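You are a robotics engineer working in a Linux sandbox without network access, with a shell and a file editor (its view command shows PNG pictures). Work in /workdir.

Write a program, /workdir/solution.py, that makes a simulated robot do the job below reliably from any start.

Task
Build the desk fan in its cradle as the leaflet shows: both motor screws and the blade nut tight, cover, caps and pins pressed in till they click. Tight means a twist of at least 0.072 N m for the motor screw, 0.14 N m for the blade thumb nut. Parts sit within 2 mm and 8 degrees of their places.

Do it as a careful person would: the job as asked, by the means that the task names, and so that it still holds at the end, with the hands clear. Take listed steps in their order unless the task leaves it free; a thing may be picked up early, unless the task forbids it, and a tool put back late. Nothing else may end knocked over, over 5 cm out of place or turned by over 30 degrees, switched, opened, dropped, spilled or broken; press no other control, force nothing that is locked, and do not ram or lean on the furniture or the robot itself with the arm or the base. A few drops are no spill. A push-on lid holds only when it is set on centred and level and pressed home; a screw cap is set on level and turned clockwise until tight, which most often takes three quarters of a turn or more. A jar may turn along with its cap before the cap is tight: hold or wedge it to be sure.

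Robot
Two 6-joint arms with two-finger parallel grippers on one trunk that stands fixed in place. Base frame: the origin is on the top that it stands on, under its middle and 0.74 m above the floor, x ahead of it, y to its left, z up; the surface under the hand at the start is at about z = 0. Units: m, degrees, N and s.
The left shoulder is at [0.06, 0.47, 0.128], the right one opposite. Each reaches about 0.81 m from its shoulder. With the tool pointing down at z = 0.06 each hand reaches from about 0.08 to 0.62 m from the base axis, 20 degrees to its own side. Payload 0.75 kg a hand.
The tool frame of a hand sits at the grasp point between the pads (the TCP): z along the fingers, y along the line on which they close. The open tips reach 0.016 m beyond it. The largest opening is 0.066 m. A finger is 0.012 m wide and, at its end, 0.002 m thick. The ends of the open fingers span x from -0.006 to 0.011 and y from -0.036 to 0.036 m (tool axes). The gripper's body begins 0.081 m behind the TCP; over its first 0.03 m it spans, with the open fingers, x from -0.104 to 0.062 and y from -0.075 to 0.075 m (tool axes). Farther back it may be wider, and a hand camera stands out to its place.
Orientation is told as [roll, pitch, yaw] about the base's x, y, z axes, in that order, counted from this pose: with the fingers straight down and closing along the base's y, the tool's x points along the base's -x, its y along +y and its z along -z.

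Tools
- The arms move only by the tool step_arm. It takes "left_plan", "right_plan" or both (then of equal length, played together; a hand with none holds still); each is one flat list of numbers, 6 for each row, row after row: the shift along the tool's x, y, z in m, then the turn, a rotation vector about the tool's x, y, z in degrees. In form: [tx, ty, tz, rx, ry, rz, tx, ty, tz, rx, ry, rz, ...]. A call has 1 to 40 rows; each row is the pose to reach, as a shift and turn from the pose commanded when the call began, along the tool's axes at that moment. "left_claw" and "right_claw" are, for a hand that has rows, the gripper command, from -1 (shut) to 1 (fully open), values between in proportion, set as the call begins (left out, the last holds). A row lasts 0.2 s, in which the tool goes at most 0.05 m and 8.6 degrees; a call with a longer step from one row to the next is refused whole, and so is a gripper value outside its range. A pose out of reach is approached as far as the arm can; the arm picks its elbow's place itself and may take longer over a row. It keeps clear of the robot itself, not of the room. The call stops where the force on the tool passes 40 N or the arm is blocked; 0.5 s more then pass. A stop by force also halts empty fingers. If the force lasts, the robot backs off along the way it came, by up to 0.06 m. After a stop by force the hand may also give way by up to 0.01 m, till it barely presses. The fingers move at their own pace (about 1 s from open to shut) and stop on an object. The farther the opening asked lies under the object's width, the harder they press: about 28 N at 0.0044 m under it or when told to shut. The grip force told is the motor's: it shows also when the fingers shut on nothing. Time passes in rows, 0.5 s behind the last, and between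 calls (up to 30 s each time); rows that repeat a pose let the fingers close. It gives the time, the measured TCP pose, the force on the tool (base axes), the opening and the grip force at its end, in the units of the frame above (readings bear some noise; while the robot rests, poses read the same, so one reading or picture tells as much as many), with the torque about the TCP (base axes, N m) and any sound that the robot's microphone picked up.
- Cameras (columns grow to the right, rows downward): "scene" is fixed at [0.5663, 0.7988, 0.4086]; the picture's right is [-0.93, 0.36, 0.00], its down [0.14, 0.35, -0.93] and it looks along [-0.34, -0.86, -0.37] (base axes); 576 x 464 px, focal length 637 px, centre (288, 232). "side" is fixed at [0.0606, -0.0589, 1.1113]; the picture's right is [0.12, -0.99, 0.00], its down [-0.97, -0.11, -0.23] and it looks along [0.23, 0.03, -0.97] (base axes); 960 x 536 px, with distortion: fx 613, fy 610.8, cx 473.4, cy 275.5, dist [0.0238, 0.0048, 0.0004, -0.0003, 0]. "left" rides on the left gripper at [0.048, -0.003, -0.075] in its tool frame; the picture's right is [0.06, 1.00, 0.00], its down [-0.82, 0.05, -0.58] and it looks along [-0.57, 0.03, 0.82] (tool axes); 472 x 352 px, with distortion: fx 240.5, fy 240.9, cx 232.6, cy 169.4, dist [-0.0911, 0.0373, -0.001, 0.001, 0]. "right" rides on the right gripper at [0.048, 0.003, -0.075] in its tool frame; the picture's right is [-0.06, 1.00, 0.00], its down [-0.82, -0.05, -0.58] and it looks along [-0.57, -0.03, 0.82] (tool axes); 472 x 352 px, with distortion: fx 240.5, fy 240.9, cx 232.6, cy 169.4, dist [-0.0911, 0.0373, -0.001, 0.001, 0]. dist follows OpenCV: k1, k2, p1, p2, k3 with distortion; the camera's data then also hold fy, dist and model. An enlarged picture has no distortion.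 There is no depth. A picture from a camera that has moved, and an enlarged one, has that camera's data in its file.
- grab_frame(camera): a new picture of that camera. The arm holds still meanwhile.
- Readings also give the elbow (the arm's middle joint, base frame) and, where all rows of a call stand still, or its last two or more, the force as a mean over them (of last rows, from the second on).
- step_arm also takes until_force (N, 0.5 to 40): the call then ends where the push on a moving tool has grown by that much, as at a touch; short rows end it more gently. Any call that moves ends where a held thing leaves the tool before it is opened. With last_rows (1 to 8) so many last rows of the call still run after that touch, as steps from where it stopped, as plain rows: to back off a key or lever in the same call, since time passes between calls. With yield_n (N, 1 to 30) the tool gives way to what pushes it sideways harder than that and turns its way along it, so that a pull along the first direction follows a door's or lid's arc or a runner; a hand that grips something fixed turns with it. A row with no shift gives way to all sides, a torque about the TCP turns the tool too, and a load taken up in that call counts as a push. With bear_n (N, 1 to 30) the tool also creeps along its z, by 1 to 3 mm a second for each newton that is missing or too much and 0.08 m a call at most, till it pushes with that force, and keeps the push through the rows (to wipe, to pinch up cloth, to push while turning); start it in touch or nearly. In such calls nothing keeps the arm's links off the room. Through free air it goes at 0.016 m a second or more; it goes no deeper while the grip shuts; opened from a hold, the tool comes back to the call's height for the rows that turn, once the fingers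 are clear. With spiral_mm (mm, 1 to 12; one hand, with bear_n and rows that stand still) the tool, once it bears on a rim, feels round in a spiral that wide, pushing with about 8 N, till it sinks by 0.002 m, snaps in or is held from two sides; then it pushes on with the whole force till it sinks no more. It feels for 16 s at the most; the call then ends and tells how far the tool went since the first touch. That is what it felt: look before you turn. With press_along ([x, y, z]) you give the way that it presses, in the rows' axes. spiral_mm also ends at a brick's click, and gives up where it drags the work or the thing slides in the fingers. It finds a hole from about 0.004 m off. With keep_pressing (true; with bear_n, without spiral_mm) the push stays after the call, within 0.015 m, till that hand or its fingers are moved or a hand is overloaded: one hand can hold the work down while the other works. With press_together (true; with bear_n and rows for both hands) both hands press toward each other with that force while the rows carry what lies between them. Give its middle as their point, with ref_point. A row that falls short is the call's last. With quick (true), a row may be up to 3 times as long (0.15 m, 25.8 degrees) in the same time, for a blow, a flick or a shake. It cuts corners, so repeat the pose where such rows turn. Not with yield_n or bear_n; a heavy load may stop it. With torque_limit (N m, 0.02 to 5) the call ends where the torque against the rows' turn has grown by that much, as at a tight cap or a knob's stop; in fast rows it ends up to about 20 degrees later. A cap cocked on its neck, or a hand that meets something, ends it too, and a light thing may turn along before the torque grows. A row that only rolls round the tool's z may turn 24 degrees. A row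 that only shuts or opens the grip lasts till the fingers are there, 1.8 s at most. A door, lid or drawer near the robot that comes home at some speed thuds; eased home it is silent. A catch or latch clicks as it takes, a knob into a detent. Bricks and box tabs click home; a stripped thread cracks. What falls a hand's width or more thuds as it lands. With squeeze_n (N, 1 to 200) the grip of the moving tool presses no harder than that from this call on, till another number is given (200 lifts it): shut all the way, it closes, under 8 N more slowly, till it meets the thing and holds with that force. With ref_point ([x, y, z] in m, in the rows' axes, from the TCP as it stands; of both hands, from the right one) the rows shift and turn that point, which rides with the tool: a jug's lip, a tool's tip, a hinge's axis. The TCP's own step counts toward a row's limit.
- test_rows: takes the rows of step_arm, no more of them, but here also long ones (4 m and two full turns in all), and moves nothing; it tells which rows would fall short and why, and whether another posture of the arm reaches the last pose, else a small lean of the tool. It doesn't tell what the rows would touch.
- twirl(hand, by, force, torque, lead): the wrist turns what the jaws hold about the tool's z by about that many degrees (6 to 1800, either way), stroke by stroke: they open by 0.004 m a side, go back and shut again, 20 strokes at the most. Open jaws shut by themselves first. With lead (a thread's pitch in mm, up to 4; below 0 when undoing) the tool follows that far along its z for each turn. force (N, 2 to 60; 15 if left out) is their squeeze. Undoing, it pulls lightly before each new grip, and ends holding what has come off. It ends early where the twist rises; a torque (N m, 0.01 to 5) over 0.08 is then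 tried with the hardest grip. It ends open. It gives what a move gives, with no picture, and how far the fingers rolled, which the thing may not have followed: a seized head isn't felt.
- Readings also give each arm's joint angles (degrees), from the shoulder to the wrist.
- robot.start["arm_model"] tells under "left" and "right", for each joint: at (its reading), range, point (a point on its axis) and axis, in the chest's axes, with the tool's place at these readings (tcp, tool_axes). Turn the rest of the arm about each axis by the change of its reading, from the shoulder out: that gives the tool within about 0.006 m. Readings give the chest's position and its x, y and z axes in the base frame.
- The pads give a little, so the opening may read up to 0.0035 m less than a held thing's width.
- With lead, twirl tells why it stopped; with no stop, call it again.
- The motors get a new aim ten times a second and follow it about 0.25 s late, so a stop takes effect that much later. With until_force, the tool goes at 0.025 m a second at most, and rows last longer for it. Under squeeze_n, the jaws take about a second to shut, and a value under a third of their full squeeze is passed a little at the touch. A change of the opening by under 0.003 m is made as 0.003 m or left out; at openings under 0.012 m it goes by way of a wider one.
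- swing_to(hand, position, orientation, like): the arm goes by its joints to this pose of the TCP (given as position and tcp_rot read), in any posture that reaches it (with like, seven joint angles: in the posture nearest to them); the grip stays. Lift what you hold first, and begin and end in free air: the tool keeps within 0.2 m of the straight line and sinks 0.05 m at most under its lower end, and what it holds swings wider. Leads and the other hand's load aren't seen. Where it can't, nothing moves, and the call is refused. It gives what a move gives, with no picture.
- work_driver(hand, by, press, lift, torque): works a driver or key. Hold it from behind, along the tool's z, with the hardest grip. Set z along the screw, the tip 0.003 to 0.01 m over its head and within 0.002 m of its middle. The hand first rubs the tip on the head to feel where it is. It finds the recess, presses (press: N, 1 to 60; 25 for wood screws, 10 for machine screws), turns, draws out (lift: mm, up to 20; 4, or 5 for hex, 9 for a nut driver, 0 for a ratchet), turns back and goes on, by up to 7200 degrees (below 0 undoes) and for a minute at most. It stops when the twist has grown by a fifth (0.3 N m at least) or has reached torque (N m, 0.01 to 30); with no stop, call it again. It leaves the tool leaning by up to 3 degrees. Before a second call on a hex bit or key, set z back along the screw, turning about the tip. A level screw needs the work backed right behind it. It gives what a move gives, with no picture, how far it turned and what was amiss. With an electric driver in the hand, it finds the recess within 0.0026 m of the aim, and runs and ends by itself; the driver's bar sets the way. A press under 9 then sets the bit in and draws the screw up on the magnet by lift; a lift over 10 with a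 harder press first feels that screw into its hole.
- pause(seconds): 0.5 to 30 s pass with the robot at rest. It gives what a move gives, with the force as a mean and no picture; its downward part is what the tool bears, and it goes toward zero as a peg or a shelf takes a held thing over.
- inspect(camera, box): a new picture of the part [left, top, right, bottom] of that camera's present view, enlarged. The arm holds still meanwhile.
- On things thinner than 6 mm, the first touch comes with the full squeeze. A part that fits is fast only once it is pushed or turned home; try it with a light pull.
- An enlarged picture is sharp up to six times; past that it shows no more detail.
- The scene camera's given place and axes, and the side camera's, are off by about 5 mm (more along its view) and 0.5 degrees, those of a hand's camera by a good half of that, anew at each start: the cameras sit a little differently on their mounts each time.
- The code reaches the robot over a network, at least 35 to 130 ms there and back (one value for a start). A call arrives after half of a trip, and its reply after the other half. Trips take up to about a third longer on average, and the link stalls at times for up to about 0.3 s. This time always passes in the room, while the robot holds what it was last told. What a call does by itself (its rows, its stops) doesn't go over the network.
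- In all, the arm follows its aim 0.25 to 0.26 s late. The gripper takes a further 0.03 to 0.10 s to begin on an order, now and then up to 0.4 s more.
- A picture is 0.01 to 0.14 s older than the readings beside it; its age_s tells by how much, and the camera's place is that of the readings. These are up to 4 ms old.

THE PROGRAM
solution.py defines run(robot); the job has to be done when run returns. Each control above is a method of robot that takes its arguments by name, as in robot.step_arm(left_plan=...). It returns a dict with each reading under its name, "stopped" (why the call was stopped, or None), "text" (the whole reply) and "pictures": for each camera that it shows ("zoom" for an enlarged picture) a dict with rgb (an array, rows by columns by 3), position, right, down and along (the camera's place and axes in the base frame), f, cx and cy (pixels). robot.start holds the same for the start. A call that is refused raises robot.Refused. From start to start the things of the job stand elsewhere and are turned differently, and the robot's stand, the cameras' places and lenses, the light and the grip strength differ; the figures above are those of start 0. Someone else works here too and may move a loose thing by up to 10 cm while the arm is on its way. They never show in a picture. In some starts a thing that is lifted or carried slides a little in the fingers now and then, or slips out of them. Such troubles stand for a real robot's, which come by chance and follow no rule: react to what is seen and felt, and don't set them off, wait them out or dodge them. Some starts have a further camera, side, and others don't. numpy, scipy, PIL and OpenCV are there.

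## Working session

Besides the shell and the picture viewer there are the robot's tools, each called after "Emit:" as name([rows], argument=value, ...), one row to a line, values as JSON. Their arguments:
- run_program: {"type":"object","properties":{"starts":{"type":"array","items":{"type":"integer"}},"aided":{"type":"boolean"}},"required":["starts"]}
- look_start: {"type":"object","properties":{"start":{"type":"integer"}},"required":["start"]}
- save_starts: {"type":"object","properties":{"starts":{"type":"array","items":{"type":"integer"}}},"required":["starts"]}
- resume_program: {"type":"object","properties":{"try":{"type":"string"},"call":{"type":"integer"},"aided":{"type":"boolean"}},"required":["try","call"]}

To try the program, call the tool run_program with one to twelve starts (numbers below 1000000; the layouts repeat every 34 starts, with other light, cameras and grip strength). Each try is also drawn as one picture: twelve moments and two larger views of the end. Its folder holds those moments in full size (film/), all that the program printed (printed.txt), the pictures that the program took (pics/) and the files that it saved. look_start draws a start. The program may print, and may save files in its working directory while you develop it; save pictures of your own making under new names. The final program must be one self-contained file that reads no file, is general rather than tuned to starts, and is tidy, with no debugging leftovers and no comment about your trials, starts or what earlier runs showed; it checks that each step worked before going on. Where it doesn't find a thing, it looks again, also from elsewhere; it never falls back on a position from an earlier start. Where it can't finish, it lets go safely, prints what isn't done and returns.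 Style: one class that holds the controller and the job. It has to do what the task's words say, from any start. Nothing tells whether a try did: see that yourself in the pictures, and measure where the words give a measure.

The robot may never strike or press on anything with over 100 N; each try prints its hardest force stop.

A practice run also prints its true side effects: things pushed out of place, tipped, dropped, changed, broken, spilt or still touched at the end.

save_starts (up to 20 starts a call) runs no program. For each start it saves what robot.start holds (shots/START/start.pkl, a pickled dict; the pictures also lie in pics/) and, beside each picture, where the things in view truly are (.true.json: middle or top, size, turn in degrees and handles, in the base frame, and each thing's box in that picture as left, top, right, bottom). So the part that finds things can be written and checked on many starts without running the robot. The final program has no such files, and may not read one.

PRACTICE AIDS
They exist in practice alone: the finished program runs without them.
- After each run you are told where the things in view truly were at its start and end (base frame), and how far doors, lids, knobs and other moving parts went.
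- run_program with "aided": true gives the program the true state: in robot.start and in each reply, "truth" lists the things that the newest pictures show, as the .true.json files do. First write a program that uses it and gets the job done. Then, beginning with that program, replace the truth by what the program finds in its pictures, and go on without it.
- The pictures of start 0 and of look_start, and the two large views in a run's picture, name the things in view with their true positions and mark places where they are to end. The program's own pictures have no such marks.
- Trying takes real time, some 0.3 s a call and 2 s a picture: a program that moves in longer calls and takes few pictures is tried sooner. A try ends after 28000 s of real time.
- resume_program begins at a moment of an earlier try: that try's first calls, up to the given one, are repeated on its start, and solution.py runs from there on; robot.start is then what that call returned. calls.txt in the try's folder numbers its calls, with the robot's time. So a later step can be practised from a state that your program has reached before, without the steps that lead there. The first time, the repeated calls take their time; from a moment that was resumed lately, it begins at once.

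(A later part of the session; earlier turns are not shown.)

Emit:
run_program(starts=[51,54,35,36], aided=true)

```text
start 51: the program ran to its end; ended at 849 s after 586 calls; force stops 0; side effects: none; picture: runs/077_start51/film.png
truly, at the start (base frame, m): desk fan housing middle [0.141, 0.282, 0.024], turned 89.0 degrees; eared motor middle [0.3, 0.265, 0.023], turned -19.0 degrees; fan rotor middle [0.481, -0.343, 0.005], turned -87.0 degrees; battery pack middle [0.096, 0.079, 0.009], turned 45.0 degrees; speed board middle [0.42, -0.197, 0.014], turned -53.0 degrees; front guard middle [0.267, -0.215, 0.014], turned 0.0 degrees; motor screw middle [0.4, 0.105, 0.03], turned 0.0 degrees; motor screw middle [0.4, 0.065, 0.03], turned 0.0 degrees; push pin middle [0.195, -0.118, 0.005], turned -110.0 degrees; push pin middle [0.487, -0.252, 0.005], turned -102.0 degrees; push pin middle [0.385, -0.368, 0.005], turned 157.0 degrees; push pin middle [0.357, -0.318, 0.005], turned 125.0 degrees; blade thumb nut middle [0.503, 0.342, 0.007], turned 175.0 degrees; battery cover middle [0.29, -0.439, 0.01], turned 86.0 degrees; speed wheel cap middle [0.207, -0.368, 0.007], turned 17.0 degrees; hub cap middle [0.074, -0.336, 0.005], turned 171.0 degrees
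truly, at the end (base frame, m): desk fan housing middle [0.267, 0.005, 0.032], turned 0.0 degrees; eared motor middle [0.276, 0.138, 0.023], turned -77.0 degrees; fan rotor middle [0.481, -0.343, 0.005], turned -87.0 degrees; battery pack middle [0.118, 0.003, 0.009], turned 3.0 degrees; speed board middle [0.355, -0.167, 0.009], turned -41.0 degrees; front guard middle [0.255, 0.043, 0.07], turned -12.0 degrees; motor screw middle [0.355, 0.094, 0.003], turned -163.0 degrees; motor screw middle [0.27, 0.036, 0.014], turned 170.0 degrees; push pin middle [0.195, -0.118, 0.005], turned -110.0 degrees; push pin middle [0.487, -0.252, 0.005], turned -102.0 degrees; push pin middle [0.385, -0.368, 0.005], turned 157.0 degrees; push pin middle [0.357, -0.318, 0.005], turned 125.0 degrees; blade thumb nut middle [0.331, 0.09, 0.061], turned 34.0 degrees; battery cover middle [0.281, 0.036, 0.051], turned -169.0 degrees; speed wheel cap middle [0.276, -0.125, 0.007], turned -56.0 degrees; hub cap middle [0.244, -0.055, 0.052], turned -30.0 degrees

start 54: the program ran to its end; ended at 827 s after 567 calls; force stops 0; side effects: none; picture: runs/077_start54/film.png
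truly, at the start (base frame, m): desk fan housing middle [0.194, 0.187, 0.024], turned 42.0 degrees; eared motor middle [0.437, 0.285, 0.023], turned 167.0 degrees; fan rotor middle [0.527, -0.398, 0.005], turned 86.0 degrees; battery pack middle [0.381, 0.205, 0.009], turned 39.0 degrees; speed board middle [0.094, -0.307, 0.014], turned -110.0 degrees; front guard middle [0.314, -0.266, 0.014], turned 4.0 degrees; motor screw middle [0.45, 0.055, 0.03], turned 0.0 degrees; motor screw middle [0.45, 0.015, 0.03], turned 0.0 degrees; push pin middle [0.466, -0.176, 0.005], turned -45.0 degrees; push pin middle [0.199, -0.084, 0.005], turned -71.0 degrees; push pin middle [0.458, -0.261, 0.005], turned -140.0 degrees; push pin middle [0.197, -0.314, 0.005], turned -153.0 degrees; blade thumb nut middle [0.479, 0.007, 0.007], turned 163.0 degrees; battery cover middle [0.33, -0.403, 0.01], turned 3.0 degrees; speed wheel cap middle [0.175, -0.544, 0.007], turned 141.0 degrees; hub cap middle [0.305, -0.501, 0.005], turned 177.0 degrees
truly, at the end (base frame, m): desk fan housing middle [0.317, -0.045, 0.032], turned 0.0 degrees; eared motor middle [0.328, 0.018, 0.034], turned 18.0 degrees; fan rotor middle [0.527, -0.398, 0.005], turned 86.0 degrees; battery pack middle [0.316, -0.053, 0.02], turned -2.0 degrees; speed board middle [0.348, -0.109, 0.067], turned 114.0 degrees; front guard middle [0.324, -0.067, 0.071], turned -87.0 degrees; motor screw middle [0.359, 0.007, 0.02], turned -25.0 degrees; motor screw middle [0.45, 0.015, 0.03], turned 0.0 degrees; push pin middle [0.466, -0.176, 0.005], turned -45.0 degrees; push pin middle [0.199, -0.084, 0.005], turned -71.0 degrees; push pin middle [0.458, -0.261, 0.005], turned -140.0 degrees; push pin middle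 [0.197, -0.314, 0.005], turned -153.0 degrees; blade thumb nut middle [0.317, -0.016, 0.023], turned 136.0 degrees; battery cover middle [0.34, -0.167, 0.025], turned 1.0 degrees; speed wheel cap middle [0.291, -0.162, 0.012], turned -160.0 degrees; hub cap middle [0.323, -0.1, 0.059], turned -156.0 degrees

start 35: the program ran to its end; ended at 319 s after 174 calls; force stops 0; side effects: none; picture: runs/077_start35/film.png
truly, at the start (base frame, m): desk fan housing middle [0.197, 0.221, 0.024], turned -19.0 degrees; eared motor middle [0.348, 0.181, 0.023], turned -71.0 degrees; fan rotor middle [0.57, -0.429, 0.005], turned 64.0 degrees; battery pack middle [0.547, 0.35, 0.009], turned 100.0 degrees; speed board middle [0.336, -0.227, 0.014], turned -30.0 degrees; front guard middle [0.209, -0.288, 0.014], turned -11.0 degrees; motor screw middle [0.45, 0.055, 0.03], turned 0.0 degrees; motor screw middle [0.45, 0.015, 0.03], turned 0.0 degrees; push pin middle [0.477, -0.143, 0.008], turned 115.0 degrees; push pin middle [0.187, -0.045, 0.005], turned 44.0 degrees; push pin middle [0.416, -0.032, 0.005], turned -124.0 degrees; push pin middle [0.384, -0.469, 0.005], turned 9.0 degrees; blade thumb nut middle [0.481, 0.251, 0.007], turned -35.0 degrees; battery cover middle [0.237, -0.506, 0.01], turned 38.0 degrees; speed wheel cap middle [0.475, -0.211, 0.007], turned -153.0 degrees; hub cap middle [0.411, -0.257, 0.005], turned -68.0 degrees
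truly, at the end (base frame, m): desk fan housing middle [0.278, -0.047, 0.041], turned 50.0 degrees; eared motor middle [0.355, 0.022, 0.022], turned -64.0 degrees; fan rotor middle [0.57, -0.429, 0.005], turned 64.0 degrees; battery pack middle [0.547, 0.35, 0.009], turned 100.0 degrees; speed board middle [0.336, -0.227, 0.014], turned -30.0 degrees; front guard middle [0.209, -0.288, 0.014], turned -11.0 degrees; motor screw middle [0.45, 0.055, 0.03], turned 0.0 degrees; motor screw middle [0.45, 0.015, 0.03], turned 0.0 degrees; push pin middle [0.477, -0.143, 0.008], turned 115.0 degrees; push pin middle [0.187, -0.044, 0.005], turned 44.0 degrees; push pin middle [0.411, 0.016, 0.005], turned -99.0 degrees; push pin middle [0.384, -0.469, 0.005], turned 9.0 degrees; blade thumb nut middle [0.481, 0.251, 0.007], turned -35.0 degrees; battery cover middle [0.237, -0.506, 0.01], turned 38.0 degrees; speed wheel cap middle [0.475, -0.211, 0.007], turned -153.0 degrees; hub cap middle [0.411, -0.257, 0.005], turned -68.0 degrees
Traceback (most recent call last):
  File "/workdir/dev/run.py", line 88, in run
    try: fn(robot)
  File "solution.py", line 9, in run
    t=[x for x in b.all_of(part) if x.pose is not None][0]
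IndexError: list index out of range

start 36: the program ran to its end; ended at 626 s after 423 calls; force stops 0; side effects: none; picture: runs/077_start36/film.png
truly, at the start (base frame, m): desk fan housing middle [0.214, 0.204, 0.024], turned 5.0 degrees; eared motor middle [0.487, 0.27, 0.023], turned -60.0 degrees; fan rotor middle [0.464, -0.356, 0.005], turned -3.0 degrees; battery pack middle [0.351, 0.125, 0.009], turned -19.0 degrees; speed board middle [0.402, -0.189, 0.014], turned -28.0 degrees; front guard middle [0.164, -0.274, 0.014], turned 139.0 degrees; motor screw middle [0.45, 0.055, 0.03], turned 0.0 degrees; motor screw middle [0.45, 0.015, 0.03], turned 0.0 degrees; push pin middle [0.465, 0.121, 0.005], turned 151.0 degrees; push pin middle [0.468, -0.167, 0.008], turned -153.0 degrees; push pin middle [0.463, 0.157, 0.005], turned -88.0 degrees; push pin middle [0.41, -0.243, 0.005], turned 22.0 degrees; blade thumb nut middle [0.384, 0.202, 0.007], turned -156.0 degrees; battery cover middle [0.314, -0.458, 0.01], turned -84.0 degrees; speed wheel cap middle [0.203, -0.527, 0.007], turned 68.0 degrees; hub cap middle [0.564, -0.352, 0.005], turned 19.0 degrees
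truly, at the end (base frame, m): desk fan housing middle [0.317, -0.045, 0.032], turned 0.0 degrees; eared motor middle [0.317, 0.029, 0.034], turned -147.0 degrees; fan rotor middle [0.464, -0.356, 0.005], turned -3.0 degrees; battery pack middle [0.316, -0.052, 0.02], turned 178.0 degrees; speed board middle [0.366, -0.207, 0.01], turned 86.0 degrees; front guard middle [0.164, -0.274, 0.014], turned 139.0 degrees; motor screw middle [0.368, 0.015, 0.02], turned 51.0 degrees; motor screw middle [0.45, 0.015, 0.03], turned 0.0 degrees; push pin middle [0.465, 0.121, 0.005], turned 151.0 degrees; push pin middle [0.468, -0.167, 0.008], turned -153.0 degrees; push pin middle [0.463, 0.157, 0.005], turned -88.0 degrees; push pin middle [0.41, -0.243, 0.005], turned 22.0 degrees; blade thumb nut middle [0.358, 0.0, 0.023], turned 53.0 degrees; battery cover middle [0.314, -0.458, 0.01], turned -84.0 degrees; speed wheel cap middle [0.323, -0.205, 0.007], turned 140.0 degrees; hub cap middle [0.564, -0.352, 0.005], turned 19.0 degrees
Traceback (most recent call last):
  File "/workdir/dev/run.py", line 88, in run
    try: fn(robot)
  File "solution.py", line 9, in run
    t=[x for x in b.all_of(part) if x.pose is not None][0]
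IndexError: list index out of range
```

```bash
cd /workdir; wc -l src/*.py; ls data/drops | head -80; cat dev/run.py
```

```text
   142 src/00_head.py
    70 src/10_models.py
   164 src/12_parts.py
    54 src/15_tables.py
   313 src/20_robot.py
   192 src/30_vision.py
   108 src/40_look.py
    68 src/42_survey.py
   152 src/44_detect.py
   238 src/50_things.py
   173 src/54_plan.py
   236 src/55_handle.py
   281 src/60_job.py
  2191 total
35_0.pkl
35_1.pkl
36_0.pkl
36_1.pkl
36_2.pkl
36_3.pkl
36_4.pkl
36_5.pkl
51_0.pkl
51_1.pkl
51_2.pkl
51_3.pkl
51_4.pkl
51_5.pkl
51_6.pkl
51_7.pkl
51_8.pkl
51_9.pkl
54_0.pkl
54_1.pkl
54_3.pkl
54_4.pkl
54_5.pkl
54_7.pkl
54_8.pkl
54_9.pkl
"""development runner: builds the program from src/, logs, checkpoints"""
import sys,os,glob,pickle,traceback,time
sys.path.insert(0,'/workdir/dev')
SRC=''.join(open(f).read() for f in sorted(glob.glob('/workdir/src/*.py')))
open('fan_built.py','w').write(SRC) if os.getcwd().startswith('/workdir/runs') else None
import linecache; linecache.cache['fan']=(len(SRC),None,SRC.splitlines(True),'fan')
exec(compile(SRC,'fan','exec'),globals())
np.set_printoptions(precision=2,suppress=True,linewidth=160)
RUN=os.path.basename(os.getcwd()); START=int(RUN.split('start')[-1].split('_')[0]) if 'start' in RUN else None
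LOG=open('log.txt','w',buffering=1) if START is not None else sys.stdout
T0=time.time()
class Spy:
    def __init__(s,robot): s.r=robot; s.n=0; s.start=robot.start; s.Refused=robot.Refused; s.clock=robot.start.get('clock',0); s.truth=robot.start.get('truth')
    def __getattr__(s,k):
        f=getattr(s.r,k)
        def g(**a):
            out=f(**a); s.n+=1; s.clock=out.get('clock',s.clock)
            if out.get('truth') is not None: s.truth=out['truth']
            if out.get('stopped'): log('STOPPED',k,out['stopped'])
            for l in out.get('text','').split('\n'):
                if 'sound' in l or 'heard' in l or 'short' in l: log('TEXT',l)
            return out
        return g
SPY=None
def log(*a): print(f'[{SPY.n if SPY else 0} {SPY.clock if SPY else 0:.0f}s {time.time()-T0:.0f}r]',*a,file=LOG)
def checkpoint(b,name):
    b.note(b.robot.pause(seconds=.5))
    d={k:v for k,v in b.__dict__.items() if k!='robot'}
    pickle.dump((SPY.n,d),open(f'/workdir/ck/{START}_{name}.pkl','wb')); log('CHECKPOINT',name,SPY.n); print('ck',name,RUN,SPY.n)
def begin(robot,name=None):
    global SPY
    SPY=Spy(robot)
    if name is None: return FanBuilder(SPY)
    b=FanBuilder.__new__(FanBuilder); SPY.n,d=pickle.load(open(f'/workdir/ck/{START}_{name}.pkl','rb')); b.__dict__.update(d); b.robot=SPY; b.note(robot.start); return b
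def guarded(fn):
    def run(robot):
        try: fn(robot)
        except Exception:
            t=traceback.format_exc(); log(t); print('\n'.join(l for l in t.split('\n') if not set(l)<=set(' ^~'))[-700:])
    return run
# ---- parts survive pickling by name; pictures and fits are recorded
PARTS={v.name:v for v in list(globals().values()) if isinstance(v,SimpleNamespace) and hasattr(v,'closings')}
MODELS={**{n:p.model for n,p in PARTS.items()},'cradle':CRADLE,'whirl':WHIRL}
class Pk(pickle.Pickler):
    def persistent_id(s,o):
        if isinstance(o,SimpleNamespace):
            if hasattr(o,'closings'): return ('p',o.name)
            if hasattr(o,'relief'): return ('m',next(n for n,m in MODELS.items() if m is o))
class Un(pickle.Unpickler):
    def persistent_load(s,k): return PARTS.get(k[1]) if k[0]=='p' else MODELS.get(k[1])
def dump(o,f):
    with open(f,'wb') as h: Pk(h).dump(o)
def load(f): return Un(open(f,'rb')).load()
def checkpoint(b,name):
    b.note(b.robot.pause(seconds=.5))
    dump((SPY.n,{k:v for k,v in b.__dict__.items() if k!='robot'}),f'/workdir/ck/{START}_{name}.pkl'); log('CHECKPOINT',name,SPY.n); print('ck',name,RUN,SPY.n)
def begin(robot,name=None):
    global SPY
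    SPY=Spy(robot); record()
    if name is None: return FanBuilder(SPY)
    b=FanBuilder.__new__(FanBuilder); SPY.n,d=load(f'/workdir/ck/{START}_{name}.pkl'); b.heard=[]; b.__dict__.update(d); [a.__dict__.setdefault('adrift',False) for a in b.arms]; [t.__dict__.update({'stuck':False,'since':0,'fallen':False,**t.__dict__}) for t in b.things]; b.robot=SPY; b.note(robot.start); b.note_stands(); b.blocks['spares']=np.array(BENCH['spares'],float); [b.note_thing(t,t.pose) for t in b.things[:2] if t.pose is not None]; return b
def P6(X): return step_of(X)/UNITS
def mname(m): return next((n for n,x in MODELS.items() if x is m),'?')
RECENT=[]
def flush(keep=0):
    while len(RECENT)>keep:
        p=RECENT.pop(0); q=SimpleNamespace(**p.__dict__); q.image=cv2.imencode('.jpg',np.clip(p.image+.5,0,255).astype(np.uint8),[1,97,cv2.IMWRITE_JPEG_SAMPLING_FACTOR,cv2.IMWRITE_JPEG_SAMPLING_FACTOR_444])[1]; q.slopes=None
        dump(q,f'p/{p.n:04d}.pkl')
def record():
    os.makedirs('p',exist_ok=True); snap,fit=FanBuilder.snap,FanBuilder.fit
    def snap2(s,*a,**k):
        p=snap(s,*a,**k); p.n=SPY.n; p.fits={}; RECENT.append(p); flush(30); return p
    def fit2(s,model,pictures,guess,slack,reach,screens=(),prior=None,**k):
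        r=fit(s,model,pictures,guess,slack,reach,screens,prior,**k); n=mname(model)
        for p in pictures:
            if hasattr(p,'fits') and (n not in p.fits or r.merit>p.fits[n][0].merit): p.fits[n]=(r,list(screens),guess if prior is None else prior)
        return r
    FanBuilder.snap,FanBuilder.fit=snap2,fit2
def trace(name,show):
    f=getattr(FanBuilder,name)
    def g(s,*a,**k):
        r=f(s,*a,**k); log(name,*show(s,r,*a,**k)); return r
    setattr(FanBuilder,name,g)
def lastfit(part):
    r=RECENT[-1].fits.get(part.name); return (f'share {r[0].share:.2f} ex {r[0].exact:.2f} n {r[0].count:.0f} moved',P6(inverse(r[2])@r[0].pose)) if r else ('nofit',)
def guarded(fn):
    def run(robot):
        try: fn(robot)
        except Exception:
            t=traceback.format_exc(); log(t); print('\n'.join(l for l in t.split('\n') if not set(l)<=set(' ^~'))[-700:])
        flush()
    return run
def things_from_truth(b):
    from truths import truth
    K=dict(housing=HOUSING,eared=MOTOR,screw=SCREW,rotor=ROTOR,nut=NUT,pack=BATTERY,board=BOARD,cover=COVER,wheel=WHEEL,guard=GUARD,pin=PIN,hub=HUB); b.things=b.things[:1]
    for t in truth(START)[0]:
        P=next((p for k,p in K.items() if k in t['name'] and 'driver' not in t['name']),None)
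        if P is PIN: b.add_thing(P,lying(*t['w'][:2],t['yaw'],t['w'][2])@turn(y=80)@shift(z=-.016))
        elif P: b.add_thing(P,lying(*t['w'][:2],t['yaw']+180*(P is ROTOR),.021*(P is SCREW)))
TK={'housing':('housing',23.5),'motor':('eared',23),'tipped motor':('eared',23),'motor screw':('motor screw',8.5),'rotor':('rotor',5),'blade nut':('nut',7),'battery':('pack',9),'speed board':('board',14),'battery cover':('cover',9.5),'speed wheel cap':('wheel',6.5),'front guard':('guard',14),'push pin':('pin',16),'hub cap':('hub',5.5)}
def err(part,pose):
    if not SPY.truth or part.name not in TK: return ()
    k,z=TK[part.name]; m=apply(pose,(0,0,z*MM))/MM; c=[np.array(t[1]) for t in T(k)]
    return ('ERR',np.round(m-min(c,key=lambda c:norm(c-m)),1)) if c else ()
def traces():
    trace('locate',lambda s,r,arm,t,*a,**k:(t.name,r,*lastfit(t.part),*err(t.part,t.pose)))
    trace('check_load',lambda s,r,arm,*a,**k:(arm.load.part.name,'w',arm.width,*lastfit(arm.load.part),*err(arm.load.part,s.tool(arm)@arm.load.pose)))
    trace('settle',lambda s,r,*a,**k:(f'{r:.2f}',))
    LIKE=[]; lk=FanBuilder.likeness
    def lk2(s,*a):
        r=lk(s,*a); LIKE.append(r[0]); return r
    FanBuilder.likeness=lk2
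    def like():
        m=max(LIKE,default=0); LIKE.clear(); return f'like {m:.2f}'
    trace('examine',lambda s,r,p,m,*a,**k:(np.round(np.array(m)/MM),a,like(),'->',None) if r is None else (np.round(np.array(m)/MM),a,like(),'->',p.name,apply(r,p.model.middle)/MM,f'tilt {tilt(r):.0f} yaw {heading(r):.0f}',*err(p,r)))
    enter('shove',lambda s,t,w:(t.name,))
    trace('plan_shove',lambda s,w,t:(None,) if w is None else (round(w.cost,1),w.arm.name,w.opening,apply(w.start,FINGER_ENDS)/MM,apply(w.end,FINGER_ENDS)/MM,f'lean {180-tilt(w.start):.0f}'))
    enter('stand_up',lambda s,t:(t.name,))
    trace('lower',lambda s,r,arm,seat,*a:(f'{r:.1f}','off',P6(inverse(seat)@s.tool(arm)@arm.load.pose),'xy',((s.tool(arm)@arm.load.pose)[:2,3]-seat[:2,3])/MM))
    J=open('joints.txt','w',buffering=1); drive=FanBuilder.drive
    def drive2(s,arm,path,push=0.0,rest=0,learn=True,**k):
        a=s.angles(arm); drive(s,arm,path,push,rest,learn,**k)
        print(SPY.n,arm.name,sys._getframe(2).f_code.co_name,len(path),int(np.any(push)),*np.round(np.degrees(np.r_[a,path[-1],s.angles(arm),s.told_angles(arm,arm.aim)+arm.zeros]),3),file=J)
    FanBuilder.drive=drive2
    trace('thumb',lambda s,r,t,*a,**k:(t.name,r))
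    trace('detect',lambda s,r,p,*a,**k:(p.name,None if r is None else P6(r)))
    trace('roll',lambda s,r,arm,a,*x,**k:(f'{a:.0f} trail {r:.2f} j6 {np.degrees(arm.read[5]):.1f}',s.reply[arm.name+'_wrist_torque'],arm.width))
    trace('anchor',lambda s,r,arm:(arm.name,arm.adrift,np.degrees(arm.read-s.told_angles(arm,arm.aim)),s.reply[arm.name+'_wrist_torque']))
    trace('tighten',lambda s,r,*a,**k:(r,))
    enter('pick',lambda s,arm,t,g:(t.name,arm.name,'rough' if g.rough else '',f'lean {180-tilt(t.pose@g.pose):.0f} at',P6(t.pose)[:3]))
    enter('insert',lambda s,arm,g,p,*a:(arm.load.part.name,P6(g.pose@p)))
    enter('set_aside',lambda s,t,*a,**k:(t.name,))
    enter('find',lambda s,t,*a,**k:(t.name,))
    enter('recover',lambda s:())
    press=FanBuilder.press
    def press2(s,*a,**k):
        hs=[]
        try:
            for h in press(s,*a,**k): hs.append(round(float(h),1)); yield h
        finally: log('press',hs)
    FanBuilder.press=press2
    init=Trouble.__init__
    def init2(s,*a): log('TROUBLE',*a); init(s,*a)
    Trouble.__init__=init2
def enter(name,show):
    f=getattr(FanBuilder,name)
    def g(s,*a,**k):
        log('>>',name,*show(s,*a,**k)); return f(s,*a,**k)
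    setattr(FanBuilder,name,g)
KEYS='cal survey clear housing motor screws tight rotor nut battery board cover wheel guard pins hub'.split()
class Abort(Exception): pass
def job(robot,after=None,until='hub',limit=2,prep=None):
    b=begin(robot,after); traces(); cks=[]; count=[0]; rec=FanBuilder.recover
    def rec2(s):
        count[0]+=1
        if count[0]>limit: raise Abort()
        return rec(s)
    FanBuilder.recover=rec2
    if prep: prep(b)
    try:
        for key,(name,step) in list(zip(KEYS,b.steps().items()))[KEYS.index(after)+1 if after else 0:KEYS.index(until)+1]:
            log('=====',name); step()
            b.note(b.robot.pause(seconds=.5)); dump((SPY.n,{k:v for k,v in b.__dict__.items() if k!='robot'}),f'/workdir/ck/{START}_{key}.pkl')
            log('CHECKPOINT',key,SPY.n); cks.append(f'{key}:{SPY.n}')
            open('/workdir/ck/index.txt','a').write(f'{START} {key} {RUN} {SPY.n}\n')
        if until=='hub':
            for arm in b.arms: b.park(arm)
    except Abort: print('ABORT')
    finally: print(RUN,'last ck',cks[-1:] )
    return b
def tr(k): return [(t['centre'],t['yaw'],t['tilt']) for t in SPY.truth or () if k in t['name']]
def claw_trace():
    f=FanBuilder.set_claw
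    def g(s,arm,width,**k):
        a=s.tool(arm); f(s,arm,width,**k); log('claw',arm.name,f'{width/MM:.1f} -> {arm.width/MM:.1f} F',s.reply[arm.name+'_finger_force'],'ends',apply(a,FINGER_ENDS)/MM,'then',P6(inverse(a)@s.tool(arm))[:3])
    FanBuilder.set_claw=g
def T(k):
    """truth in the cradle frame (mm), as last seen"""
    from truths import truth
    off=truth(START)[1]
    return [(t['name'],np.round((np.array(t['centre'])-off)/MM,1).tolist(),t['yaw'],t['tilt']) for t in SPY.truth or () if k in t['name']]
def peek(b,arm,thing,*keys):
    b.picture(arm,[thing.pose[:3,3]],45); log('PEEK',thing.name,P6(thing.pose),*[T(k) for k in keys])

def drop_test(names,spread=25,seed=0,height=(0,25),centre=None):
    """lets go of each named part once over its place, as if it had slipped"""
    rng=np.random.default_rng(seed+(START or 0)); left=list(names); ins=FanBuilder.insert
    def ins2(s,arm,guide,place,entry,proud):
        load=arm.load
        if load.part.name in left and guide is not BENCH_TOP or load.part is HOUSING and 'housing' in left:
            left.remove(load.part.name)
            for _ in range(50):
                off=rng.normal(0,spread,2)*MM; X=shift(*off,(entry+22+rng.uniform(*height))*MM)@guide.pose@place@turn(z=rng.normal(0,15))@inverse(load.pose)
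                q=posture(arm.base,X)
                if q is not None and s.room(arm,q).min()>.008: break
            s.travel(arm,X,rest=1); s.set_claw(arm,min(arm.width+.012,.066)); s.robot.pause(seconds=1.5); s.picture(arm)
            log('DROPPED',load.part.name,apply(s.tool(arm)@load.pose,load.part.model.middle)/MM,'truth',T(TK[load.part.name][0])); s.set_claw(arm,0)
            raise Trouble('test drop of '+load.part.name)
        return ins(s,arm,guide,place,entry,proud)
    FanBuilder.insert=ins2
```

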